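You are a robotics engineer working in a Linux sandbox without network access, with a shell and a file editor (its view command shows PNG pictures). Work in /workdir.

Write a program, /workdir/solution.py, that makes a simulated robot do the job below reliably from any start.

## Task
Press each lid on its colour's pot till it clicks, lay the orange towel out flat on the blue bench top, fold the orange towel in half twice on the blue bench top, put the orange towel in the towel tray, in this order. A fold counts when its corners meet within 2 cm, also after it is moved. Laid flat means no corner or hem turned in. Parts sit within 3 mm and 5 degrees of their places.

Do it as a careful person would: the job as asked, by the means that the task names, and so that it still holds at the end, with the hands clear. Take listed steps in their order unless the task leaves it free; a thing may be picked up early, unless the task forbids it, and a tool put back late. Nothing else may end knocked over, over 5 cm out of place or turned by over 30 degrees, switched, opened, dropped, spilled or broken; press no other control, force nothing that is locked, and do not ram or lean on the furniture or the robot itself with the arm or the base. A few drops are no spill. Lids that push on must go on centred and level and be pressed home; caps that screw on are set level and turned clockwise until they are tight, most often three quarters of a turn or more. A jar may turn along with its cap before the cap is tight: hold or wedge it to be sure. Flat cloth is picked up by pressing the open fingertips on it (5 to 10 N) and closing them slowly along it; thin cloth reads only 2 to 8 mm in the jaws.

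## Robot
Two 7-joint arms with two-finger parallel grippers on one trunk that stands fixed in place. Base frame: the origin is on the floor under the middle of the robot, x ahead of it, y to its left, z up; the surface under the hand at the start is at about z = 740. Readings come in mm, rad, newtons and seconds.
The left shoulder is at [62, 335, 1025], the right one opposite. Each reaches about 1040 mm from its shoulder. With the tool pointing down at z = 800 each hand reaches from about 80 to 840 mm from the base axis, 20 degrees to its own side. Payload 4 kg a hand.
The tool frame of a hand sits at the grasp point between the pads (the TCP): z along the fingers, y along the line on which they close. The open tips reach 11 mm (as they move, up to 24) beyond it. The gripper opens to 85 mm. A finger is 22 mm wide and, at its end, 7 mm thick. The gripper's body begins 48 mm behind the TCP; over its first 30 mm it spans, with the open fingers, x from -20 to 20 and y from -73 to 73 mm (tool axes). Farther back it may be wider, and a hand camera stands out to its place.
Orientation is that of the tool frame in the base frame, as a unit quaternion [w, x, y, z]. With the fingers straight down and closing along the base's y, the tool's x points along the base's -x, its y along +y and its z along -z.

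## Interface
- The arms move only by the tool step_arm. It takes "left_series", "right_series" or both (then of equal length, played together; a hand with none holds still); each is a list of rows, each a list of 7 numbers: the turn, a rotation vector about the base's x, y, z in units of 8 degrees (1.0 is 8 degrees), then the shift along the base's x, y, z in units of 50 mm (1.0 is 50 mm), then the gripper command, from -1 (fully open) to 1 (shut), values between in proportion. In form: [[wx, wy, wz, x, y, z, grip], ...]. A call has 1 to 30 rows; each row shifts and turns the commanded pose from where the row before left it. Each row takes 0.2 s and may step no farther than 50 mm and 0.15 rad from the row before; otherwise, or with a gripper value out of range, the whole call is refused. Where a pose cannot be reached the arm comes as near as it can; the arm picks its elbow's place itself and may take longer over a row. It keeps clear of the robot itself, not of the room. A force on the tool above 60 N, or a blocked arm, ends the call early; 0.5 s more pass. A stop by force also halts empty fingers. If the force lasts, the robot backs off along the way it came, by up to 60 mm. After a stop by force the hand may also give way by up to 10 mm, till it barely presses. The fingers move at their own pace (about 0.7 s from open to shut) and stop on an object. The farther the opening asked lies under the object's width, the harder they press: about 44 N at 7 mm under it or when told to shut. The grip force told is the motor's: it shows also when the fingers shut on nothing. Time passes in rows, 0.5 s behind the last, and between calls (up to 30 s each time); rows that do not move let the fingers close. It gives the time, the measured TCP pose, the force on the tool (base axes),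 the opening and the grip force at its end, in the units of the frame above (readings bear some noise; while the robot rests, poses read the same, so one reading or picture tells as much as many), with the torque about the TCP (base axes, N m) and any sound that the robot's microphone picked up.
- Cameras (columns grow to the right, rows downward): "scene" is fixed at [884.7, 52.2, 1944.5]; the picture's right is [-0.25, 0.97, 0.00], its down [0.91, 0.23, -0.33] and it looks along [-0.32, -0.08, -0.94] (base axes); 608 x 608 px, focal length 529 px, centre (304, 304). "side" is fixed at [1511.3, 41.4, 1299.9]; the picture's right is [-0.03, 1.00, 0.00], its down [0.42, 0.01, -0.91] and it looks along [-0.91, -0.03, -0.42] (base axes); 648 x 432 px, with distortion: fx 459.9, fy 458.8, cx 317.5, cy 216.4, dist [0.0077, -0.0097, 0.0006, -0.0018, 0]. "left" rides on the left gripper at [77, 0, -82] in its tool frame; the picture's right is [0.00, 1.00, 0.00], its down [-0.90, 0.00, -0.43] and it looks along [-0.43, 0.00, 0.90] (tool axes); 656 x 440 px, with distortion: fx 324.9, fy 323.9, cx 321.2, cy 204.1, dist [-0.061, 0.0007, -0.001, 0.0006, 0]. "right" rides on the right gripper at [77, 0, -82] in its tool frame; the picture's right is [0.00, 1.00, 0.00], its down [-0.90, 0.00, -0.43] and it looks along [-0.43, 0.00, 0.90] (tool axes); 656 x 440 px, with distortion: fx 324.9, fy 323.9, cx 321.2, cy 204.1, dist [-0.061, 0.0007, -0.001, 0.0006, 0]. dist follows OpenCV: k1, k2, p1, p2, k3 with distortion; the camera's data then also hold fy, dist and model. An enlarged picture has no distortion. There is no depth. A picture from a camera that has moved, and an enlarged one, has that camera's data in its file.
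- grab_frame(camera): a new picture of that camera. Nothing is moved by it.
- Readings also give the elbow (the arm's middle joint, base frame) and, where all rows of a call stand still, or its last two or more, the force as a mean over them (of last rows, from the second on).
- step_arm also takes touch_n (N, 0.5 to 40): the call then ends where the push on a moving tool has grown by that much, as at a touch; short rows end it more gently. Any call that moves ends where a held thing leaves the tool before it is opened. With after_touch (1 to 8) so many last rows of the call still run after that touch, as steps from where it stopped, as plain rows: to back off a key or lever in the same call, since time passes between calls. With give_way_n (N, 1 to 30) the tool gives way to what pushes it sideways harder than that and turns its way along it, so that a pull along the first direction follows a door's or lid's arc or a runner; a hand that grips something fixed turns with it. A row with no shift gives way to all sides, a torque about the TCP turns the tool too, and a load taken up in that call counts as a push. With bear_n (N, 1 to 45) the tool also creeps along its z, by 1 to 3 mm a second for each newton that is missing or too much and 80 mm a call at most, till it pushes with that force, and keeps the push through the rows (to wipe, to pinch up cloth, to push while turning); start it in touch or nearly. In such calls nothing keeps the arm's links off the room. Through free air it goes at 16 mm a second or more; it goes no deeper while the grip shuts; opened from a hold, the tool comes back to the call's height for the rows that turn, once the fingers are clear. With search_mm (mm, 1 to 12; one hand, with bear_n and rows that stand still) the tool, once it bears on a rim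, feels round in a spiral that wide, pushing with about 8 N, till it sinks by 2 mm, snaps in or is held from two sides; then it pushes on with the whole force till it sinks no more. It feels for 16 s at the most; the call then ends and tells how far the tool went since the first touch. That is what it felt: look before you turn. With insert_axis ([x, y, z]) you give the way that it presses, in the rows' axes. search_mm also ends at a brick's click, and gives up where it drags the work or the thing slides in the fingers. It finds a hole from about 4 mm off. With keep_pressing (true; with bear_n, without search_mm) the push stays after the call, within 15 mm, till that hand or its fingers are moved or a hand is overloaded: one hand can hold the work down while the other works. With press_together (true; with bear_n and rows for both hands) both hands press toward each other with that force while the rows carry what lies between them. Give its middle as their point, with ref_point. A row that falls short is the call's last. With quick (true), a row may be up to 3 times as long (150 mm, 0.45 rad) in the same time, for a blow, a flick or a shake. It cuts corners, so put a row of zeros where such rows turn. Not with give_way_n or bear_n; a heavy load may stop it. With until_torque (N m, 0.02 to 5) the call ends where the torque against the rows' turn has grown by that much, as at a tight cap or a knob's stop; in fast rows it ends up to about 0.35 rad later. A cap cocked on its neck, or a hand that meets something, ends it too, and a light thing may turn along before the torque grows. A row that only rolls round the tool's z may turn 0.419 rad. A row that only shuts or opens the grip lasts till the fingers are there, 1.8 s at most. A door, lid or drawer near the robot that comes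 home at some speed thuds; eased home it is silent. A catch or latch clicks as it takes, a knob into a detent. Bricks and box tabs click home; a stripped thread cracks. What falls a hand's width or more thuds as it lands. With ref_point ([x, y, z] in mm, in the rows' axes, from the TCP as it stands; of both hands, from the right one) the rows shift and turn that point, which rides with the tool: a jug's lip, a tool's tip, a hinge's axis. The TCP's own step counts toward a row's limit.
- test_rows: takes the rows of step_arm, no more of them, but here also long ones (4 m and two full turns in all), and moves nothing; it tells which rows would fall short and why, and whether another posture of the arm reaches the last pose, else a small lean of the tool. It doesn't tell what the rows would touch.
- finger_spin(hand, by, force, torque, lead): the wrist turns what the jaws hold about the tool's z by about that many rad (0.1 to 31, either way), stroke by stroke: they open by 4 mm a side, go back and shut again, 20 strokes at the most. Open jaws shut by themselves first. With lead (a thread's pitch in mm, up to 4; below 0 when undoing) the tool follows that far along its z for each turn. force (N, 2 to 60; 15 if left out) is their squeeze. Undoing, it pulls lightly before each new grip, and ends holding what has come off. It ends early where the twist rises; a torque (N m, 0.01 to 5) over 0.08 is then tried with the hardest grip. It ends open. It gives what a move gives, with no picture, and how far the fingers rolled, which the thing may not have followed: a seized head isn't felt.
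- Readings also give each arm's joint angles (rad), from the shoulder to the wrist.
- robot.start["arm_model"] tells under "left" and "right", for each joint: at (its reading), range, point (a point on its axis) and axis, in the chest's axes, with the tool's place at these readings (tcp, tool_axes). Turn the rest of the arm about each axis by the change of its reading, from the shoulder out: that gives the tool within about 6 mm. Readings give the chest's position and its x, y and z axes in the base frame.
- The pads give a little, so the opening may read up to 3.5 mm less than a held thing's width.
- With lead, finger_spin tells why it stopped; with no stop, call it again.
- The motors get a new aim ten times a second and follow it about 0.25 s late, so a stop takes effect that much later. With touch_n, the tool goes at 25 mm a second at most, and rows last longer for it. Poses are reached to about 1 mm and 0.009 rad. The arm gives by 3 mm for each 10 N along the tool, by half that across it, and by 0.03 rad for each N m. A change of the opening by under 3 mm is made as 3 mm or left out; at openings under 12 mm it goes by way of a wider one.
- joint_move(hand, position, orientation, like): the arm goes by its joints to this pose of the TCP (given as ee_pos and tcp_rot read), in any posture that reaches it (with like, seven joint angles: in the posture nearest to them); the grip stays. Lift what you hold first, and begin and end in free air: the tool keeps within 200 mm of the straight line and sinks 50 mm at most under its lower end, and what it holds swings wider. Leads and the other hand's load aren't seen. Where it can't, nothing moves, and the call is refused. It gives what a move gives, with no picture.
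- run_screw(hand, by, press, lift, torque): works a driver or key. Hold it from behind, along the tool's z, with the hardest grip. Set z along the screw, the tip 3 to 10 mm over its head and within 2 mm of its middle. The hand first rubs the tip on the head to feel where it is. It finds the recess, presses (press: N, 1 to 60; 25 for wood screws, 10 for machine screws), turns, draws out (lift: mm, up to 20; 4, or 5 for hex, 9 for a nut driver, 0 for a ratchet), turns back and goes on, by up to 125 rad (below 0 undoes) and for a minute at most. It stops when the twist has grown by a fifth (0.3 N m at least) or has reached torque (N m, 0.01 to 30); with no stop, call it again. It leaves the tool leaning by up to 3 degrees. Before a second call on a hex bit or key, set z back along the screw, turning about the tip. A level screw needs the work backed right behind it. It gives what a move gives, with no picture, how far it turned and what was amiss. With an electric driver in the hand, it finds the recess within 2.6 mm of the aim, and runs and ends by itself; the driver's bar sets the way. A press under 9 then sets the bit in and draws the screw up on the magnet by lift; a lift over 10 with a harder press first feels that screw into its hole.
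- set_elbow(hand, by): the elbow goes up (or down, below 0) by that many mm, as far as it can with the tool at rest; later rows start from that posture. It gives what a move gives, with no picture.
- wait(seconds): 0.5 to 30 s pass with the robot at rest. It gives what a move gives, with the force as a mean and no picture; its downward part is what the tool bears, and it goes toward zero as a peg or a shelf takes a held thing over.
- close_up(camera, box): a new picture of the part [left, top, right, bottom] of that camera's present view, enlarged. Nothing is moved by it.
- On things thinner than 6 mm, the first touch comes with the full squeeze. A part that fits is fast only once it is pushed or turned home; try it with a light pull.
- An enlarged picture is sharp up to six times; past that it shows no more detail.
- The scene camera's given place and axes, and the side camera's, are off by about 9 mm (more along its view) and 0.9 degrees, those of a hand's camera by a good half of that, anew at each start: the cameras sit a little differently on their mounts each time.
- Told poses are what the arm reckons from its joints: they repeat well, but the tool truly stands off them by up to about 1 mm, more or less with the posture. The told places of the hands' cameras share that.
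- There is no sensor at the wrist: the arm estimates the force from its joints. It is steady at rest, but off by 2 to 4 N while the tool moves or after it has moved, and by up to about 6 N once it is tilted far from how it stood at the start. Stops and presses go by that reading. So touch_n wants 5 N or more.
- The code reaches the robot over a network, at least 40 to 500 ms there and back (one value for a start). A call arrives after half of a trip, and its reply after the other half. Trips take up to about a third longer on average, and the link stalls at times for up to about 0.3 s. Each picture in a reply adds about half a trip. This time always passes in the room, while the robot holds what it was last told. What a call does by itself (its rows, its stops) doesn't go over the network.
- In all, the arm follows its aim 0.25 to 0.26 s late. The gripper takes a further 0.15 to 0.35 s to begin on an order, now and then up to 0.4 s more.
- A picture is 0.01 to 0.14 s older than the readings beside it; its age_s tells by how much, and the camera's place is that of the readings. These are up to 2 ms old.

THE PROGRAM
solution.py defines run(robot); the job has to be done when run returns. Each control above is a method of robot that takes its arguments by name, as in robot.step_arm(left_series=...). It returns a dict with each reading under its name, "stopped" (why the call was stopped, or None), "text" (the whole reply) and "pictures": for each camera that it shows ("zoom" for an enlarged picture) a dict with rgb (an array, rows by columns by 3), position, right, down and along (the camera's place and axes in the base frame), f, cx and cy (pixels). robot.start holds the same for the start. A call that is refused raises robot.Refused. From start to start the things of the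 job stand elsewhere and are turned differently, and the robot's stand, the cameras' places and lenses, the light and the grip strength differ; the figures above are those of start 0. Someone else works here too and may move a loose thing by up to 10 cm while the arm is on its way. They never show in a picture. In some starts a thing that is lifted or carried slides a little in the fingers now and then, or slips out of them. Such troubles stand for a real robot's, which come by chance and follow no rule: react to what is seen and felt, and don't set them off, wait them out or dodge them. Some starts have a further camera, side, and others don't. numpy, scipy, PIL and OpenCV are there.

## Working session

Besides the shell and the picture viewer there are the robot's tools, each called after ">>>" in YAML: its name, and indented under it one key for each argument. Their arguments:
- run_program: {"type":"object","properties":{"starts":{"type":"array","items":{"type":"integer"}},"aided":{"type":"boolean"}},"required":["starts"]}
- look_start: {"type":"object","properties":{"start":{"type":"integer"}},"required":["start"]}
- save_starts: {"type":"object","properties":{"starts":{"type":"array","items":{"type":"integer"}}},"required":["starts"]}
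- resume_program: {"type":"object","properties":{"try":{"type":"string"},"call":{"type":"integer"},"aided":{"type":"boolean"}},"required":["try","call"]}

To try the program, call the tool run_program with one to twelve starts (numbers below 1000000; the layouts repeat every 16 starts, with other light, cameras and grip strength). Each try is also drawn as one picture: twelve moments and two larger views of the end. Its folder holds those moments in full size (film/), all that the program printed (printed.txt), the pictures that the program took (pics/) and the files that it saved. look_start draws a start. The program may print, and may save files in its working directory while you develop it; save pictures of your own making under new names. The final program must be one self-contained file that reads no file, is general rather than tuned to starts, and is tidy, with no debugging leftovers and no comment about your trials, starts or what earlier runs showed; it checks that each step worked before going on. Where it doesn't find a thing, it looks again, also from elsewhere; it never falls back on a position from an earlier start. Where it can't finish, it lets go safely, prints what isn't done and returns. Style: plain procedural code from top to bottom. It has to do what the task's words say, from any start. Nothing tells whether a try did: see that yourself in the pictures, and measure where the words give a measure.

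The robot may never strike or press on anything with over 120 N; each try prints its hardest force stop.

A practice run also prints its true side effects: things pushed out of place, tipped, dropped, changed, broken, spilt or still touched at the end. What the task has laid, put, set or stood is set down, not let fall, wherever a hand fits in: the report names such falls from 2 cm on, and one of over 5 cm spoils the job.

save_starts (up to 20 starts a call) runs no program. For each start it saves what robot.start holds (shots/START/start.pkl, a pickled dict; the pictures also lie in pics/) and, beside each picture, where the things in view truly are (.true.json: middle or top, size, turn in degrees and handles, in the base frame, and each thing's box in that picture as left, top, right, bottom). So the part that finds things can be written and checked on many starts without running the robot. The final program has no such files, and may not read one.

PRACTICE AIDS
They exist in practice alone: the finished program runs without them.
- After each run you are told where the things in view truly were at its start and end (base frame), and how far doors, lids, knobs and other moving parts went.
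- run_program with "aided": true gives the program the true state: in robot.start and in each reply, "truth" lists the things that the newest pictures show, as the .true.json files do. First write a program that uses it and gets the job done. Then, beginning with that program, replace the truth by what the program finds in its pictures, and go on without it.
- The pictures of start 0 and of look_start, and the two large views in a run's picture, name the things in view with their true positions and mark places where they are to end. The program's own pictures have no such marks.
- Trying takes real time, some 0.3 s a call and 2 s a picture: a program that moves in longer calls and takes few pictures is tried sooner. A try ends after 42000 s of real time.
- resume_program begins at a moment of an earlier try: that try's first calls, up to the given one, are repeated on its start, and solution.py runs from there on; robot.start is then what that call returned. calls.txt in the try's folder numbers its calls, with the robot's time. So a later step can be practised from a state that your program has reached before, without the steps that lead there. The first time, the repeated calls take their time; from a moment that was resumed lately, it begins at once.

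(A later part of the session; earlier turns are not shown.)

View /workdir/v/a.png

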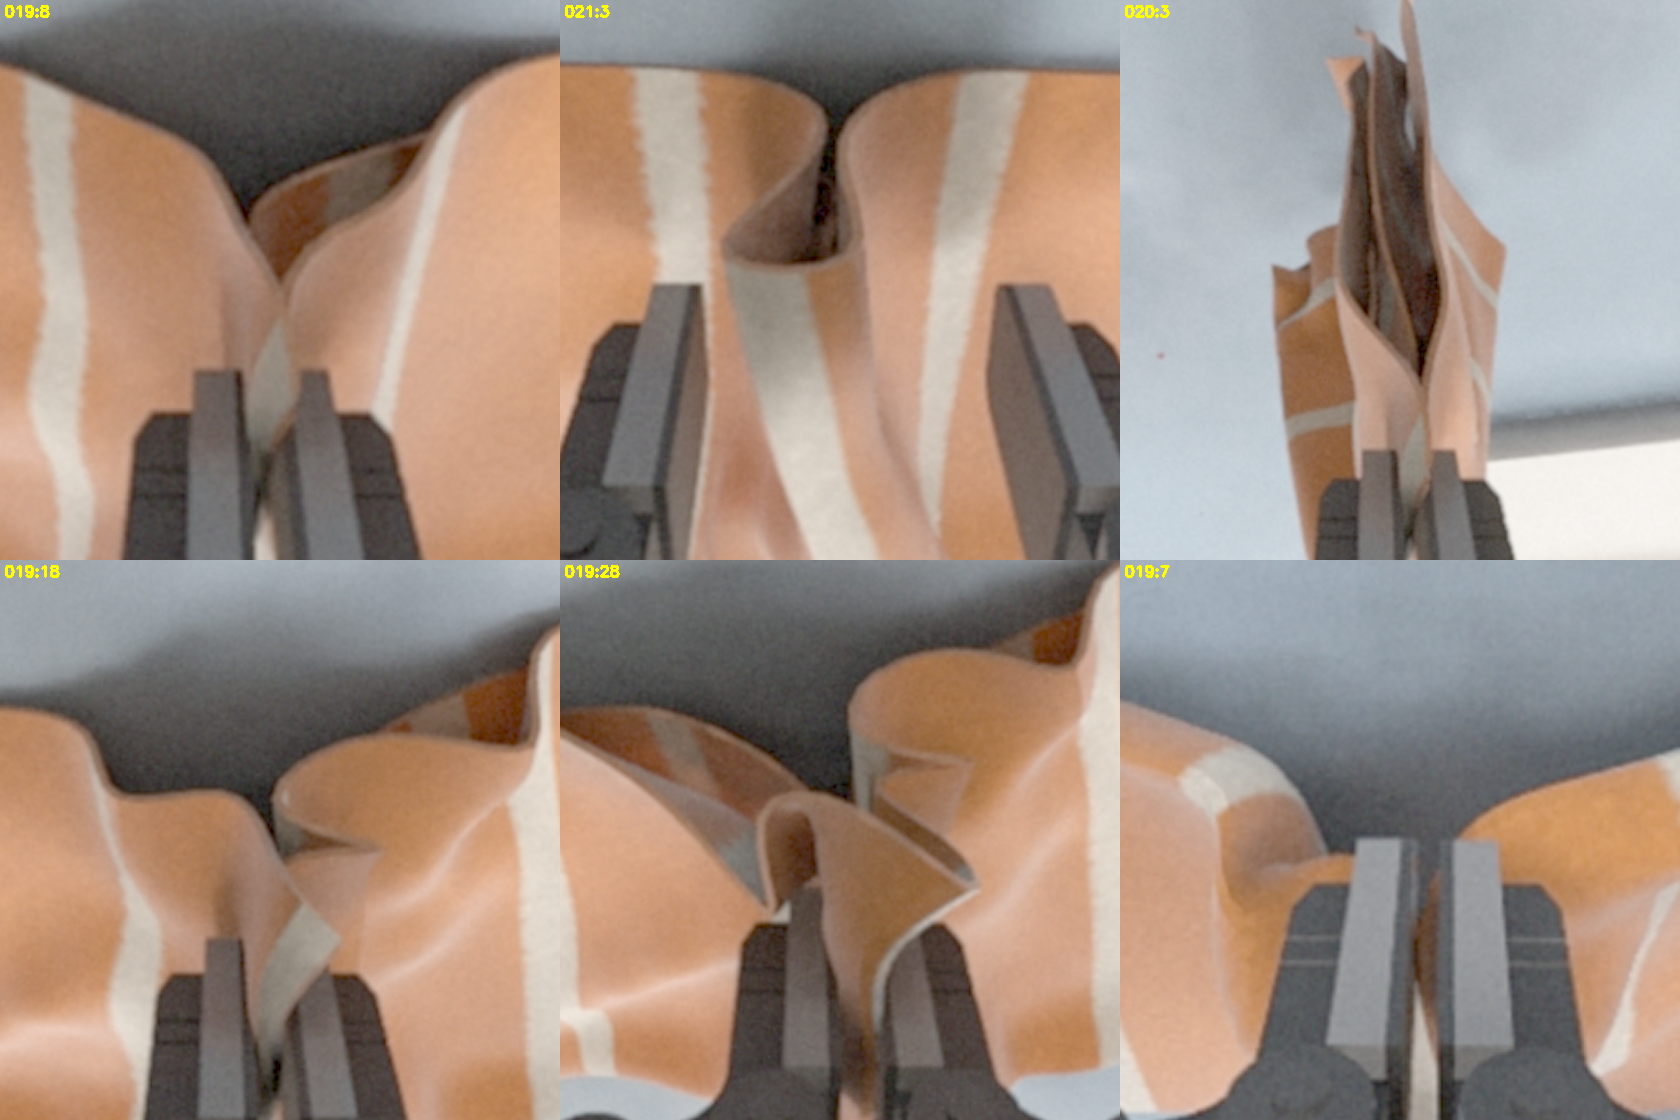

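```bash
cd /workdir; ls; wc -l src/*.py dev/*.py; cat src/00*.py src/10_motion.py
```

```text
build.py
dev
pics
runs
shots
solution.py
src
start0
v
  215 src/10_motion.py
   76 src/20_seeing.py
  239 src/30_lids.py
  142 src/40_towelsight.py
  224 src/50_handling.py
  154 src/60_spread.py
    7 src/90_run.py
   12 dev/brief.py
   36 dev/calib.py
   31 dev/calib2.py
   65 dev/common.py
   10 dev/crop.py
   24 dev/exp1.py
   42 dev/exp2.py
   50 dev/exp3.py
   11 dev/exp4.py
  137 dev/lib.py
   13 dev/pinches.py
   18 dev/sheet.py
   17 dev/show.py
   39 dev/tracer.py
   36 dev/viz.py
   13 dev/zoom.py
 1611 total
"""Caps the four paint pots, then spreads the towel, folds it twice and lays it in the tray.

Lengths are in mm and angles in degrees, in the base frame. A pose of a hand is an array of seven:
the place of its TCP (3), the lean of its fingers toward x and y (2), its yaw and its opening.
"""
import cv2
import numpy as np
from scipy.optimize import least_squares
from scipy.spatial.transform import Rotation

HANDS = ("left", "right")
SIDE = {"left": 1, "right": -1}
OTHER = {"left": "right", "right": "left"}
SHOULDER = {"left": np.array([62.0, 335.0, 1025.0]), "right": np.array([62.0, -335.0, 1025.0])}
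UPPER_ARM, FOREARM, HAND_LENGTH = 421.0, 314.0, 310.0
FINGERS_DOWN = np.diag([-1.0, 1.0, -1.0])
CAMERA_PLACE = np.array([77.0, 0.0, -82.0])
SIGHT_LINE = np.array([-0.391, 0.0, 0.921])   # through a hand camera's picture, a little above its middle
UP = np.array([0.0, 0.0, 1.0])
BENCH = 740.0
OPEN = 85.0

state = {}   # the robot, its latest reply, and what has been found out about the room
aim = {}     # the pose that each hand was last brought to
mount = {}   # how each hand camera sits off its told place: a shift and a turn in tool axes


class Trouble(Exception):
    """The job cannot go on."""


# ---------------------------------------------------------------- geometry

def length(vector):
    return float(np.linalg.norm(vector))


def unit(vector):
    return np.asarray(vector, float) / max(length(vector), 1e-9)


def heading(angle):
    return np.array([np.cos(np.radians(angle)), np.sin(np.radians(angle))])


def left_of(direction):
    return np.array([-direction[1], direction[0]])


def angle_of(vector):
    return float(np.degrees(np.arctan2(vector[1], vector[0])))


def wrap(angle, period=360):
    return (angle + period / 2) % period - period / 2


def bearing(hand, place):
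    """The direction from the hand's shoulder to a place."""
    return angle_of(np.asarray(place)[:2] - SHOULDER[hand][:2])


def pose(place, z, yaw, opening, lean=(0, 0)):
    return np.array([place[0], place[1], z, lean[0], lean[1], yaw, opening], float)


def shifted(old, shift=(0, 0, 0), opening=None):
    new = old.copy()
    new[:len(shift)] += shift
    if opening is not None:
        new[6] = opening
    return new


def tool_axes(at):
    lean = Rotation.from_rotvec([at[4], -at[3], 0], degrees=True)
    return (lean * Rotation.from_euler("z", at[5], degrees=True)).as_matrix() @ FINGERS_DOWN


def tip_reach(opening):
    """How far the fingertips stand beyond the TCP."""
    return np.sqrt(57.15 ** 2 - (opening / 2 - 6) ** 2) - 32.85


def within_reach(hand, at):
    """Whether the arm gets there with its elbow up, neither stretched out nor too bent at the wrist."""
    fingers = tool_axes(at)[:, 2]
    wrist = at[:3] - HAND_LENGTH * fingers - SHOULDER[hand]
    far = length(wrist)
    if not 260 < far < 712:
        return False
    bend = np.arccos((FOREARM ** 2 + far ** 2 - UPPER_ARM ** 2) / (2 * FOREARM * far))
    rise = np.arctan2(wrist[2], length(wrist[:2])) - bend
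    forearm = np.append(unit(wrist[:2]) * np.cos(rise), np.sin(rise))
    return forearm @ fingers > np.cos(np.radians(103))


def leant_out(hand, at):
    """The pose with its fingers leant away from the shoulder, or toward it, as far as reaching it takes."""
    outward = heading(bearing(hand, at))
    for lean in sorted(range(-30, 80, 2), key=abs):
        new = shifted(at, [0, 0, 0, *(lean * outward)])
        if within_reach(hand, new):
            return new
    return at


# ---------------------------------------------------------------- motion

def reading(hand, name):
    return np.array(state["reply"][hand + "_" + name], float)


def measured_axes(hand):
    return Rotation.from_quat(np.roll(reading(hand, "tcp_rot"), -1)).as_matrix()


def adopt_measured_pose(hand):
    axes = measured_axes(hand)
    lean = unit(axes[:2, 2]) * np.degrees(np.arccos(np.clip(-axes[2, 2], -1, 1)))
    upright = Rotation.from_rotvec([-lean[1], lean[0], 0], degrees=True).as_matrix() @ axes
    yaw = aim[hand][5] + wrap(angle_of(-upright[:, 0]) - aim[hand][5])
    aim[hand] = np.array([*reading(hand, "ee_pos"), *lean, yaw, aim[hand][6]])


def row_between(old, new):
    turn = Rotation.from_matrix(tool_axes(new) @ tool_axes(old).T).as_rotvec(degrees=True)
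    grip = np.clip(1 - 2 * new[6] / OPEN, -1, 1)
    return [float(value) for value in (*(turn / 8), *((new[:3] - old[:3]) / 50), grip)]


def move(*legs, step=45.0, **options):
    """Moves through the legs and tells whether the end was reached.

    A leg is a dict of poses by hand. It may also set its own "step" a row, or its least number of "rows".
    """
    hands = [hand for hand in HANDS if any(hand in leg for leg in legs)]
    track = [{hand: aim[hand] for hand in hands}]
    for leg in legs:
        start = track[-1]
        change = {hand: leg.get(hand, start[hand]) - start[hand] for hand in hands}
        rows = max(max(length(way[:3]) / leg.get("step", step), (length(way[3:5]) + abs(way[5])) / 8)
                   for way in change.values())
        rows = max(leg.get("rows", 1), int(np.ceil(rows - 1e-6)))
        for row in range(1, rows + 1):
            track.append({hand: shifted(start[hand], way[:6] * row / rows, start[hand][6] + way[6])
                          for hand, way in change.items()})
    state["told"] = ""
    for first in range(0, len(track) - 1, 30):
        part = track[first:first + 31]
        series = {hand + "_series": [row_between(old[hand], new[hand]) for old, new in zip(part, part[1:])]
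                  for hand in hands}
        state["reply"] = state["robot"].step_arm(**series, **options)
        state["told"] += state["reply"]["text"]
        aim.update(part[-1])
        cut_short = bool(state["reply"]["stopped"]) or "out of reach" in state["reply"]["text"]
        if cut_short:
            break
    for hand in hands:
        adopt_measured_pose(hand)
    return not cut_short


def set_opening(hands, opening):
    move({hand: shifted(aim[hand], opening=opening) for hand in hands})


def swing_to(hand, at):
    """Goes to a pose in free air by the joints, which also brings the elbow up."""
    posture = [-np.radians(bearing(hand, at)), 0.45, 0.0, 1.5, 0.0, 1.2, 0.0]
    orientation = np.roll(Rotation.from_matrix(tool_axes(at)).as_quat(), 1)
    try:
        state["reply"] = state["robot"].joint_move(
            hand=hand, position=at[:3].tolist(), orientation=orientation.tolist(), like=posture)
    except state["robot"].Refused:
        return False
    aim[hand] = shifted(at, opening=aim[hand][6])
    adopt_measured_pose(hand)
    return length(aim[hand][:3] - at[:3]) < 10


def travel(hand, to, height=870.0):
    """Takes an empty hand to a pose, crossing the bench at a safe height."""
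    def raised(at):
        return leant_out(hand, shifted(at, [0, 0, max(0.0, height - at[2])]))

    legs = [{hand: raised(aim[hand])}] if aim[hand][2] < height - 1 else []
    legs += [{hand: raised(to)}] if to[2] < height - 1 else []
    if move(*legs, {hand: to}):
        return True
    move({hand: shifted(aim[hand], [0, 0, max(0.0, 930 - aim[hand][2])])})
    above = raised(shifted(to, [0, 0, max(0.0, 930 - to[2])]))
    return swing_to(hand, above) and move({hand: to})


def rest_pose(hand):
    place = SHOULDER[hand][:2] + [330, SIDE[hand] * 220]
    return pose(place, 1000, bearing(hand, place) + 180, OPEN)


def park(hand):
    travel(hand, rest_pose(hand))


def take_over(robot):
    """Starts both arms off from their resting places with the elbows up."""
    state.clear()
    state.update(robot=robot, reply=robot.start, told="")
    for hand in HANDS:
        aim[hand] = pose((0, 0), 0, 180, OPEN)
        mount[hand] = np.zeros(6)
        adopt_measured_pose(hand)
    for hand in HANDS:
        if not swing_to(hand, rest_pose(hand)):
            park(hand)cat: 'src/00*.py': No such file or directory
```

```bash
cd /workdir; cat src/20_seeing.py src/40_towelsight.py
```

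```text
# ---------------------------------------------------------------- seeing

def view_pose(hand, target, distance, turn=0.0):
    """The pose whose camera looks at a point from that distance, as steeply as the arm's reach lets it."""
    outward = bearing(hand, target)
    for extra in range(0, 60, 3):
        lean = 23 * heading(outward + turn) + extra * heading(outward)
        at = pose((0, 0), 0, outward + 180 + turn, OPEN, lean)
        at[:3] = target - tool_axes(at) @ (CAMERA_PLACE + distance * SIGHT_LINE)
        if within_reach(hand, at):
            break
    return at


def snap(hand):
    """A picture from the hand's camera, with the camera's place and axes put right."""
    move({hand: aim[hand]})
    picture = state["robot"].grab_frame(camera=hand)["pictures"][hand]
    tool = measured_axes(hand)
    told_axes = np.column_stack([picture["right"], picture["down"], picture["along"]])
    smooth = cv2.GaussianBlur(picture["rgb"], (0, 0), 0.8).astype(np.float32) / 255
    return {
        "hand": hand, "tool": tool, "rgb": smooth, "hsv": cv2.cvtColor(smooth, cv2.COLOR_RGB2HSV),
        "place": np.array(picture["position"]) + tool @ mount[hand][:3],
        "axes": Rotation.from_rotvec(tool @ mount[hand][3:]).as_matrix() @ told_axes,
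        "lens": np.array([[picture["f"], 0, picture["cx"]],
                          [0, picture.get("fy", picture["f"]), picture["cy"]], [0, 0, 1]], float),
        "distortion": np.array(picture.get("dist", np.zeros(5)), float)}


def look(hand, place, z, distance, turn=0.0):
    travel(hand, view_pose(hand, np.array([place[0], place[1], z]), distance, turn))
    return snap(hand)


def on_level(view, pixels, z):
    """Where the rays through these pixels meet the level z."""
    flat = cv2.undistortPoints(np.reshape(pixels, (-1, 1, 2)).astype(float), view["lens"], view["distortion"])
    rays = np.column_stack([flat[:, 0], np.ones(len(flat))]) @ view["axes"].T
    return view["place"][:2] + rays[:, :2] * (z - view["place"][2]) / np.minimum(rays[:, 2:], -0.05)


def to_pixels(view, points):
    local = (np.reshape(points, (-1, 3)) - view["place"]) @ view["axes"]
    flat = local[:, :2] / np.maximum(local[:, 2:], 1.0)
    square = np.minimum((flat ** 2).sum(1, keepdims=True), 3.0)
    k1, k2, p1, p2, k3 = view["distortion"]
    bent = flat * (1 + square * (k1 + square * (k2 + square * k3)) + 2 * flat @ [[p2], [p1]]) + square * [p2, p1]
    return bent * np.diag(view["lens"])[:2] + view["lens"][:2, 2]


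def sample(view, image, points):
    """The values of an image of this view at some points of the room."""
    columns, rows = np.round(to_pixels(view, points)).astype(int).T
    return image[rows.clip(0, image.shape[0] - 1), columns.clip(0, image.shape[1] - 1)]


def outlines(mask, least_area):
    found = cv2.findContours(mask.astype(np.uint8), cv2.RETR_EXTERNAL, cv2.CHAIN_APPROX_NONE)[0]
    return [outline[:, 0] for outline in found if cv2.contourArea(outline) > least_area]


def tinted(hsv, hue, spread, least_saturation):
    return (np.abs(wrap(hsv[..., 0] - hue)) < spread) & (hsv[..., 1] > least_saturation) & (hsv[..., 2] > 0.1)


def fit_circle(points):
    """Centre, radius and scatter of the circle through some points."""
    middle = points.mean(0)
    offsets = points - middle
    terms = np.column_stack([2 * offsets, np.ones(len(points))])
    centre = middle + np.linalg.lstsq(terms, (offsets ** 2).sum(1), rcond=None)[0][:2]
    radii = np.linalg.norm(points - centre, axis=1)
    return centre, radii.mean(), radii.std()


# ---------------------------------------------------------------- seeing the towel

TOWEL_LENGTH, TOWEL_WIDTH = 426.0, 294.0
PLAN_ORIGIN, PLAN_SHAPE = np.array([150, -650]), (900, 1350)


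def disc_kernel(radius):
    return cv2.getStructuringElement(cv2.MORPH_ELLIPSE, (2 * radius + 1, 2 * radius + 1))


def plan_of(view, z=BENCH + 2):
    """The view redrawn from straight above at 1 mm a cell, rows along x and columns along y."""
    rows, columns = (size // 5 for size in PLAN_SHAPE)
    cells = np.stack(np.mgrid[:rows, :columns], -1) * 5 + 2 + PLAN_ORIGIN
    pixels = to_pixels(view, np.dstack([cells, np.full((rows, columns), z)])).reshape(rows, columns, 2)
    pixels = cv2.resize(pixels.astype(np.float32), PLAN_SHAPE[::-1])
    rgb = cv2.remap(view["rgb"], pixels, None, cv2.INTER_LINEAR)
    hsv = cv2.cvtColor(rgb, cv2.COLOR_RGB2HSV)
    orange = tinted(hsv, 19, 10, 0.45)
    if orange.any():
        hue, saturation = np.median(hsv[orange][:, :2], axis=0)
        orange = tinted(hsv, hue, 7, max(0.45, 0.68 * saturation))
    orange = cv2.morphologyEx(orange.astype(np.uint8), cv2.MORPH_OPEN, disc_kernel(2))
    cloth = cv2.morphologyEx(orange, cv2.MORPH_CLOSE, disc_kernel(9))
    cloth = cv2.morphologyEx(cloth, cv2.MORPH_OPEN, disc_kernel(3))
    outline = max(outlines(cloth, 2500), key=cv2.contourArea, default=np.zeros((0, 2)))
    return {"rgb": rgb, "orange": orange > 0, "cloth": cloth > 0, "outline": outline[:, ::-1] + PLAN_ORIGIN * 1.0,
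            "bench": tinted(hsv, 210, 45, 0.04) & (hsv[..., 2] > 0.25)}


def share(plan, layer, places):
    """The part of some places at which a layer of the plan is set."""
    rows, columns = np.round(np.reshape(places, (-1, 2)) - PLAN_ORIGIN).astype(int).T
    return plan[layer][rows.clip(0, PLAN_SHAPE[0] - 1), columns.clip(0, PLAN_SHAPE[1] - 1)].mean()


def patch(origin, first, first_steps, second, second_steps):
    return [origin + a * first + b * second for a in first_steps for b in second_steps]


def evenly_spaced(outline):
    closed = np.vstack([outline, outline[:1]])
    closed[1:-1] = (closed[:-2] + closed[1:-1] + closed[2:]) / 3
    run = np.append(0, np.cumsum(np.linalg.norm(np.diff(closed, axis=0), axis=1)))
    return np.column_stack([np.interp(np.arange(0, run[-1]), run, closed[:, axis]) for axis in (0, 1)])


def fit_line(points):
    """A point on the line, its direction from the first point to the last, and the scatter about it."""
    middle = points.mean(0)
    along, across = np.linalg.svd(points - middle, full_matrices=False)[2]
    return middle, along * np.sign(along @ (points[-1] - points[0])), np.std(points @ across)


def stripe_mismatch(plan, start, hem, side):
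    """Near 0 where the cloth is plain along that hem and then shows one stripe running with it."""
    profile = np.array([share(plan, "orange", patch(start, hem, range(7, 45, 2), side, [way])) for way in range(60)])
    stripe = 18 + np.argmin(profile[18:56])
    return profile[stripe] + 1 - profile[5:stripe - 10].mean()


def corners_of(plan):
    """The points that stick out of the towel's outline, those most like a corner of its own first.

    Each has its tip, the directions of its hem and side, and a flaw: under 1 for a corner that is square,
    has straight edges, lies clear on the bench and shows the first stripe along its hem.
    """
    if len(plan["outline"]) == 0:
        return []
    points = evenly_spaced(plan["outline"])
    before, after = np.roll(points, 28, 0), np.roll(points, -28, 0)
    bulge = np.linalg.norm(points - (before + after) / 2, axis=1)
    corners = []
    for index in np.argsort(-bulge):
        if bulge[index] < 9:
            break
        nearby = np.take(bulge, range(index - 20, index + 21), mode="wrap")
        if bulge[index] < nearby.max() or not share(plan, "cloth", (before[index] + after[index]) / 2):
            continue
        (start, first, wobble), (end, second, waver) = (
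            fit_line(np.take(points, index + way * np.arange(7, 52), 0, mode="wrap")) for way in (1, -1))
        skew = abs(np.degrees(np.arccos(np.clip(first @ second, -1, 1))) - 90)
        tip = points[index]
        if skew < 40:
            tip = start + first * np.linalg.solve(np.column_stack([first, -second]), end - start)[0]
        mismatch, hem, side = min(((stripe_mismatch(plan, tip, hem, side), hem, side)
                                   for hem, side in ((first, second), (second, first))), key=lambda fit: fit[0])
        around = patch(tip, hem, range(0, 41, 8), side, [-8]) + patch(tip, side, range(0, 41, 8), hem, [-8])
        flaws = [skew / 20, max(wobble, waver) / 2.2, length(tip - points[index]) / 9, mismatch / 0.5,
                 (1 - share(plan, "bench", around)) / 0.4]
        corners.append({"tip": tip if length(tip - points[index]) < 9 else points[index], "hem": hem, "side": side,
                        "inward": unit(hem + side), "flaw": max(flaws)})
        corners[-1]['flaws'] = np.round(flaws, 2)  #dev
    return sorted(corners, key=lambda corner: corner["flaw"])


def hem_end(plan, corner):
    """Follows a hem from its corner along the outline; gives its other end, or None if too little of it is bare."""
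    points = evenly_spaced(plan["outline"])
    start = np.argmin(np.linalg.norm(points - corner["tip"], axis=1))
    track = max((np.take(points, start + way * np.arange(350), 0, mode="wrap") for way in (1, -1)),
                key=lambda track: (track[40] - track[0]) @ corner["hem"])
    for end in range(60, 330):
        back = unit(track[end - 55] - track[end])
        if unit(track[end] - track[end + 12]) @ back < np.cos(np.radians(40)):
            break
    sense = np.sign(left_of(corner["hem"]) @ corner["side"])
    stretches = [(track[way], unit(track[way + 50] - track[way])) for way in range(20, end - 80, 20)]
    striped = [stripe_mismatch(plan, place, hem, sense * left_of(hem)) < 0.5 for place, hem in stretches]
    tip, side = track[end + 4], -sense * left_of(back)
    if not 215 < length(tip - corner["tip"]) < TOWEL_WIDTH + 14 or np.mean(striped) < 0.8:
        return None
    return {"tip": tip, "hem": back, "side": side, "inward": unit(back + side), "flaw": 2.0}


def bare_hems(plan):
    """The hems that lie open to the hands, the best first, each as its clean corner and its other end."""
    corners = corners_of(plan)
    hems = []
    for corner in corners:
        end = hem_end(plan, corner) if corner["flaw"] < 1.2 else None
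        if end:
            match = [other for other in corners if length(other["tip"] - end["tip"]) < 16 and other["flaw"] < 1]
            hems.append((corner, match[0] if match and match[0]["hem"] @ end["hem"] > 0.8 else end))
    return sorted(hems, key=lambda hem: 20 * (hem[0]["flaw"] + hem[1]["flaw"]) - length(hem[0]["tip"] - hem[1]["tip"]))


def flat_corners(plan):
    """The four corners in turn if the towel lies flat and open, else None."""
    corners = [corner["tip"] for corner in corners_of(plan) if corner["flaw"] < 1.2]
    note('flat?', [(np.round(c['tip']), c['flaws']) for c in corners_of(plan)])  #dev
    if len(corners) != 4:
        return None
    middle = np.mean(corners, 0)
    corners = np.array(sorted(corners, key=lambda tip: angle_of(tip - middle)))
    sides = np.sort(np.linalg.norm(corners - np.roll(corners, 1, 0), axis=1))
    area = cv2.contourArea(plan["outline"].astype(np.float32)) / (TOWEL_LENGTH * TOWEL_WIDTH)
    note('sides', np.round(sides), 'area', round(area, 3))  #dev
    full_size = np.all(np.abs(sides - np.repeat([TOWEL_WIDTH, TOWEL_LENGTH], 2)) < 14)
    return corners if full_size and area > 0.95 else None
```

```bash
cd /workdir; cat src/50_handling.py src/60_spread.py src/90_run.py
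```

```text
# ---------------------------------------------------------------- handling the towel

PINCH_OPENING = 40.0
PINCH_DEPTH = 25.0   # the jaws' middle goes that far in from a corner's tip


class Lost(Exception):
    """The towel is not in the fingers that should hold it."""


def thickness(hand):
    return float(reading(hand, "gripper_width"))


def has_cloth(hand):
    return aim[hand][6] == 0 and thickness(hand) >= 0.8


def tips_pose(place, height, yaw, opening, lean):
    """The pose that has its fingertips over a place, their lowest edge that high above the bench."""
    at = pose(place, BENCH + height + 11 * np.sin(np.radians(length(lean))), yaw, opening, lean)
    return shifted(at, -tool_axes(at)[:, 2] * tip_reach(opening))


def pinch_yaw(hand, place, inward):
    """A yaw that closes the fingers along `inward` and leaves the wrist room to turn."""
    middle = bearing(hand, place) + 180
    turn = wrap(angle_of(inward) - 90 * SIDE[hand] - middle)
    return middle + (turn if abs(turn) <= 135 else wrap(turn + 180))


def level_pose(hand, place, height, yaw, opening):
    """A pose with both fingertips equally high, at that yaw or as near it as the reach allows."""
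    outward = bearing(hand, place)
    askew = wrap(yaw - outward, 180)
    for swivel in (0, 15, 30, 45, 60, 75, 90):
        eased = np.sign(askew) * min(swivel, abs(askew))
        for lean in sorted(range(-24, 25 + swivel // 3, 2), key=abs):
            at = tips_pose(place, height, yaw - eased, opening, lean * heading(outward + askew - eased))
            if within_reach(hand, at) and within_reach(hand, shifted(at, [0, 0, 40])):
                return at
    raise Lost


def pinch(grips, pile=6.0):
    """Presses the open fingertips on cloth at most `pile` high, closes them slowly and tells if they hold it.

    `grips` gives each hand's place, and the direction in which the cloth leads away from its fingers.
    """
    low = {hand: level_pose(hand, place, -2, pinch_yaw(hand, place, inward), PINCH_OPENING)
           for hand, (place, inward) in grips.items()}
    if not all(travel(hand, shifted(at, [0, 0, pile + 30]), height=at[2] + 90) for hand, at in low.items()):
        return False
    move({hand: shifted(at, [0, 0, pile + 6]) for hand, at in low.items()}, step=15)
    move(low, step=5, touch_n=6)
    openings = [*np.arange(PINCH_OPENING - 4, 11, -4), 0]
    # Rows that also shift a little do not wait for the fingers, which then close evenly.
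    closing = [{hand: shifted(aim[hand], [0.05 * row], opening) for hand in grips}
               for row, opening in enumerate(openings, 1)]
    move({"rows": 2}, *closing, {"rows": 2}, bear_n=9)
    for hand, (place, inward) in grips.items():
        state["twist"][hand] = angle_of(inward) - aim[hand][5]
        note('pinched', hand, np.round(place), 'w', thickness(hand), 'g', reading(hand, 'grasp_force'), 'lean', round(length(aim[hand][3:5])))  #dev
    if all(thickness(hand) > 1.7 for hand in grips):
        return True
    let_go(grips)
    return False


def room_at(place):
    """How far a place on the bench is from the pot rack, the tray and the near edge."""
    gaps = [place[0] - state["near"] + 12]
    for centre, along, half_sizes in (state["rack"], state["tray"]):
        beyond = np.abs([(place - centre) @ along, (place - centre) @ left_of(along)]) - half_sizes
        gaps.append(length(np.maximum(beyond, 0)) + min(beyond.max(), 0))
    return min(gaps)


def fingers_fit(place, closing):
    reach = PINCH_OPENING / 2 + 18
    return all(room_at(point) > 3 for point in patch(place, closing, (-reach, 0, reach), left_of(closing), (-13, 13)))


def corner_grip(corner):
    """Where and along which direction the fingers have room to pinch up a corner, or None."""
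    for depth in PINCH_DEPTH + np.array([0, 12, 25]):
        for turn in (0, 30, -30, 60, -60):
            place, closing = corner["tip"] + depth * corner["inward"], heading(angle_of(corner["inward"]) + turn)
            if fingers_fit(place, closing):
                return place, closing
    return None


def take_corner(hand, corner):
    """Looks closely at a point of the towel's outline and pinches it up; tells whether that worked."""
    for _ in range(4):
        turn = wrap(pinch_yaw(hand, corner["tip"], corner["inward"]) - bearing(hand, corner["tip"]) - 180)
        plan = plan_of(look(hand, corner["tip"] + 10 * corner["inward"], BENCH, 250, np.clip(turn, -90, 90)))
        close = [seen for seen in corners_of(plan) if length(seen["tip"] - corner["tip"]) < 45]
        note('examine', hand, np.round(corner['tip']), [(np.round(c['tip']), c['flaws']) for c in close])  #dev
        if close and close[0]["flaw"] < 1:
            corner = close[0]
        elif close:
            corner = dict(corner, tip=nearest([seen["tip"] for seen in close], corner["tip"], 45))
        grip = corner_grip(corner)
        if grip is None or not share(plan, "cloth", grip[0]):
            return False
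        if pinch({hand: grip}, 12.0 if corner["flaw"] < 1 else 30.0):
            return True
    return False


def let_go(hands, opening=55.0):
    set_opening(hands, opening)
    move({hand: leant_out(hand, shifted(aim[hand], [0, 0, np.clip(870 - aim[hand][2], 0, 70)])) for hand in hands},
         step=20)


def holding(hand, place, height, inward):
    """The pose that holds the pinched cloth over a place, leading away from the fingers along `inward`."""
    outward = bearing(hand, place)
    yaw = outward + 180 + np.clip(wrap(angle_of(inward) - state["twist"][hand] - outward - 180), -140, 140)
    if height < 30:
        return level_pose(hand, place, height, yaw, 0)
    for lean in sorted(range(-30, 72, 2), key=abs):
        at = tips_pose(place, height, yaw, 0, lean * heading(outward))
        if within_reach(hand, at):
            break
    return at


def both_holding(middle, height, span, line=90.0, splay=0.0):
    """Both hands either side of a place, `line` pointing from the right one to the left one.

    The cloth leads from each hand toward the other, turned to the left of that line by `splay`.
    """
    return {hand: holding(hand, middle + SIDE[hand] * heading(line) * span / 2, height,
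                          -SIDE[hand] * heading(line - SIDE[hand] * splay)) for hand in HANDS}


def carry(*legs, step=40.0):
    """Moves hands that hold the towel, and makes sure that they still do."""
    arrived = move(*legs, step=step)
    if not arrived or not all(has_cloth(hand) for hand in HANDS if any(hand in leg for leg in legs)):
        raise Lost


def fingertips(hand):
    return aim[hand][:3] + tool_axes(aim[hand])[:, 2] * tip_reach(aim[hand][6])


def laying_path(free_end, direction, hanging):
    """Places and heights for a hold that lets cloth touch down trailing and lays it out along a direction."""
    stations = [(-70, hanging + 30), (0, hanging - 20), (hanging / 2 + 15, hanging / 2 - 10),
                (hanging - 40, 28), (hanging - 3, 12), (hanging, 4)]
    return [(free_end + way * direction, height) for way, height in stations]


def hoist(to, height, span, line, splay):
    """Lifts the towel with both hands to over a place, turning their line the short way; gives that line."""
    middle = (fingertips("left") + fingertips("right")) / 2 - [0, 0, BENCH - 25]
    start = angle_of(fingertips("left") - fingertips("right"))
    turn = wrap(line - start, 180)
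    carry({hand: leant_out(hand, shifted(aim[hand], [0, 0, 25])) for hand in HANDS}, step=10)
    carry(*[both_holding(middle[:2] + part * (to - middle[:2]), middle[2] + part * (height - middle[2]), span,
                         start + part * turn, splay) for part in (0.25, 0.5, 0.75, 1)], step=30)
    return start + turn


def tauten(middle, height, most):
    """Draws the hands apart till the cloth between them pulls; gives a span that keeps it nearly taut."""
    taut = not move(both_holding(middle, height, most), step=2.5, touch_n=8)
    span = length(fingertips("left") - fingertips("right")) - 9 * taut
    note('taut', taut, round(span), reading('left', 'ft_force'), reading('right', 'ft_force'))  #dev
    carry(both_holding(middle, height, span))
    return span


def zone_place(depth, aside=0.0):
    """A place on the free strip of bench between the pots and the tray, that far in from the near edge."""
    return np.array([state["near"] + depth, state["middle"] + aside])


def park_if_near(hand):
    if length(aim[hand][:3] - rest_pose(hand)[:3]) > 30:
        park(hand)


def put_down():
    """Lowers whatever the hands still hold onto the free strip of bench and lets go of it."""
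    holders = [hand for hand in HANDS if has_cloth(hand)]
    if len(holders) == 2:
        move(both_holding(zone_place(330), 330, 200))
    for hand in HANDS:
        if hand not in holders[:1]:
            let_go([hand])
            park(hand)
    for hand in holders[:1]:
        inward = (0, -SIDE[hand])
        move({hand: holding(hand, zone_place(400), 420, inward)},
             {hand: holding(hand, zone_place(110), 40, inward), "step": 30})
        let_go([hand])


def overview(distance=520.0):
    """A plan of the whole towel, wherever it lies."""
    for depth, aside in ((230, 0), (230, 200), (230, -200), (430, 0), (230, 400), (230, -400)):
        place = zone_place(depth, aside)
        for _ in range(3):
            eye = "left" if place[1] > -120 else "right"
            park_if_near(OTHER[eye])
            target = place + [0, SIDE[eye] * distance / 10]
            plan = plan_of(look(eye, target, BENCH, distance, -SIDE[eye] * 90 - bearing(eye, target)))
            if len(plan["outline"]) == 0:
                break
            seen = (plan["outline"].min(0) + plan["outline"].max(0)) / 2
            if abs(seen[1] - place[1]) < 35 and abs(seen[0] - place[0]) < 120:
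                break
            place = seen
        if len(plan["outline"]):
            return plan
    raise Trouble("the towel was not found")


# ---------------------------------------------------------------- laying it out flat

HEM_SPAN = TOWEL_WIDTH - 64   # between two holds on the corners of a hem
HEM_DROP = TOWEL_LENGTH - 30  # how far the towel hangs down from them


def take_hold(plan):
    """Pinches the towel at its best corner, or at whatever sticks out; gives the hand."""
    for corner in [corner for corner in corners_of(plan) if corner_grip(corner)][:4]:
        hand = "left" if corner["inward"][1] < 0 else "right"
        park_if_near(OTHER[hand])
        if take_corner(hand, corner):
            return hand
    raise Lost


def take_lowest_corner(hand):
    """Hangs the towel from a hand, trails its lowest corner out on the bench, and pinches it with the other."""
    other, side = OTHER[hand], SIDE[hand]
    rise = leant_out(hand, shifted(aim[hand], [0, 0, max(0.0, 930 - aim[hand][2])]))
    park_if_near(other)
    carry({hand: rise}, {hand: holding(hand, zone_place(210, -side * 140), 530, (0, -side))}, {"rows": 3})
    carry({hand: holding(hand, zone_place(210, side * 120), 270, (0, -side))},
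          {hand: holding(hand, zone_place(210, side * 225), 150, (0, -side))}, step=30)
    expected = zone_place(210, -side * 60)
    plan = plan_of(look(other, expected, BENCH, 400, side * 90 - bearing(other, expected)))
    trailing = [corner for corner in corners_of(plan)
                if length(corner["tip"] - fingertips(hand)[:2]) > 215 and side * corner["inward"][1] > -0.2]
    note('trailing', [(np.round(c['tip']), c['flaws']) for c in trailing])  #dev
    trailing.sort(key=lambda corner: 40 * np.clip(corner["flaw"], 1, 2) + side * corner["tip"][1])
    return any(take_corner(other, corner) for corner in trailing[:2])


def lay_as_triangle(keeper):
    """Lays the towel down from two opposite ends and lets go of one; the corners between them point away."""
    free, side = OTHER[keeper], SIDE[keeper]
    span = np.clip(length(fingertips("left") - fingertips("right")) - 10, 215, 320)
    carry(both_holding(zone_place(240), 280, span), both_holding(zone_place(260), 390, span))
    span = tauten(zone_place(260), 390, 390)
    carry(both_holding(zone_place(420), 340, span), {"rows": 2}, step=25)
    side_view()  #dev
    aside = next((side * way for way in range(-20, 90, 10)
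                  if room_at(zone_place(95, side * (way - span / 2))) > 60), side * 90)
    carry(both_holding(zone_place(330), 215, span), both_holding(zone_place(135, aside), 72, span),
          both_holding(zone_place(95, aside), 68, span), step=26)
    carry({free: holding(free, zone_place(95, aside - side * (span / 2 - 15)), 30, (0, side))}, step=20)
    let_go([free])


def take_other_end_of_hem(keeper):
    """Looks for the corner whose hem runs to the hand that holds the triangle, and pinches it with the other."""
    free, held = OTHER[keeper], fingertips(keeper)[:2]
    expected = held + [215, -SIDE[keeper] * 110]
    corners = corners_of(plan_of(look(free, expected, BENCH, 400)))
    note('peaks', keeper, np.round(held), [(np.round(c['tip']), round(float(c['flaw']), 1), round(c['hem'] @ unit(held - c['tip']), 2), round(length(held - c['tip']))) for c in corners])  #dev
    for corner in corners:
        to_keeper = held - corner["tip"]
        if corner["flaw"] < 1.3 and corner["hem"] @ unit(to_keeper) > 0.9 and 215 < length(to_keeper) < TOWEL_WIDTH:
            return take_corner(free, corner)
    return False


def take_hem_by_triangle(plan):
    """Gets hold of both ends of a hem of the crumpled towel, or else leaves it lying more open."""
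    keeper = take_hold(plan)
    if not any(take_lowest_corner(keeper) for _ in range(2)):
        raise Lost
    lay_as_triangle(keeper)
    if take_other_end_of_hem(keeper):
        return True
    park(OTHER[keeper])
    place = fingertips(keeper)[:2]
    while room_at(place) < 60:
        place = place + 10 * unit(zone_place(150) - place)
    inward = (0, -SIDE[keeper])
    carry({keeper: holding(keeper, place, 68, inward)}, {keeper: holding(keeper, place, 30, inward)}, step=20)
    let_go([keeper])
    return False


def take_bare_hem(clean, other):
    first = "left" if other["tip"][1] > clean["tip"][1] else "right"
    park_if_near(OTHER[first])
    if not take_corner(first, other):
        raise Lost
    carry({first: shifted(aim[first], [*(20 * other["inward"] + 10 * other["hem"]), 14])}, step=12)
    if not take_corner(OTHER[first], clean):
        raise Lost


def lay_from_hem():
    """Lays the towel down toward the robot, till the held hem is past the bench's edge and can fall open there."""
    span = np.clip(length(fingertips("left") - fingertips("right")), 205, HEM_SPAN - 10)
    hoist(zone_place(230), HEM_DROP + 45, span, 90, 0)
    span = tauten(zone_place(230), HEM_DROP + 45, HEM_SPAN)
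    path = laying_path(zone_place(HEM_DROP - 24), heading(180), HEM_DROP)
    carry(both_holding(*path[0], span), {"rows": 3}, step=25)
    side_view()  #dev
    carry(*[both_holding(place, height + 4, span) for place, height in path[1:-1]], step=24)
    let_go(HANDS)


def draw_in(outline):
    """Presses the shut fingertips on the towel's far end and slides it till all of it is on the bench."""
    starts = {}
    for hand in HANDS:
        corner = outline[np.argmax(outline @ [1, SIDE[hand]])]
        starts[hand] = corner - [34, SIDE[hand] * 34]
    goals = {hand: zone_place(TOWEL_LENGTH, SIDE[hand] * (starts["left"] - starts["right"])[1] / 2) for hand in HANDS}

    def pressing(part, height):
        return {hand: level_pose(hand, starts[hand] + part * (goals[hand] - starts[hand]), height, 180, 0)
                for hand in HANDS}

    if all(travel(hand, shifted(at, [0, 0, 40])) for hand, at in pressing(0, 0).items()):
        move(pressing(0, 12), step=15)
        move(pressing(0, -2), step=5, touch_n=6)
        move({"rows": 2}, *[pressing(part, 0) for part in np.linspace(0.1, 1, 10)], step=12, bear_n=7)
    move({hand: leant_out(hand, shifted(aim[hand], [0, 0, 50])) for hand in HANDS}, step=15)


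def hangs_over_edge(outline):
    """Whether the towel lies open across the bench's near edge."""
    at_edge = outline[outline[:, 0] < state["near"] + 12]
    far_end = outline[outline[:, 0] > outline[:, 0].max() - 70]
    return len(at_edge) > 0 and np.ptp(at_edge[:, 1]) > 200 and np.ptp(far_end[:, 1]) > 260


def spread_towel():
    """Gives the corners of the towel once it lies flat."""
    lost = False
    for _ in range(state.get("rounds", 12)):
        plan = overview()
        corners = flat_corners(plan)
        if corners is not None:
            return corners
        hems = [] if lost else [hem for hem in bare_hems(plan) if all(corner_grip(end) for end in hem)]
        lost = False
        note('ACTION', 'draw' if hangs_over_edge(plan['outline']) else 'triangle' if not hems else ('hem', [(np.round(c['tip']), round(float(c['flaw']), 1)) for c in hems[0]]))  #dev
        try:
            if hangs_over_edge(plan["outline"]):
                draw_in(plan["outline"])
            elif hems:
                take_bare_hem(*hems[0])
                lay_from_hem()
            elif take_hem_by_triangle(plan):
                lay_from_hem()
        except Lost:
            note('LOST')  #dev
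            lost = True
            put_down()
    raise Trouble("the towel was not laid out flat")


def run(robot):
    robot = Trace(robot); globals()['note'] = robot.note  #dev
    take_over(robot)
    survey()
    cap_pots()
```

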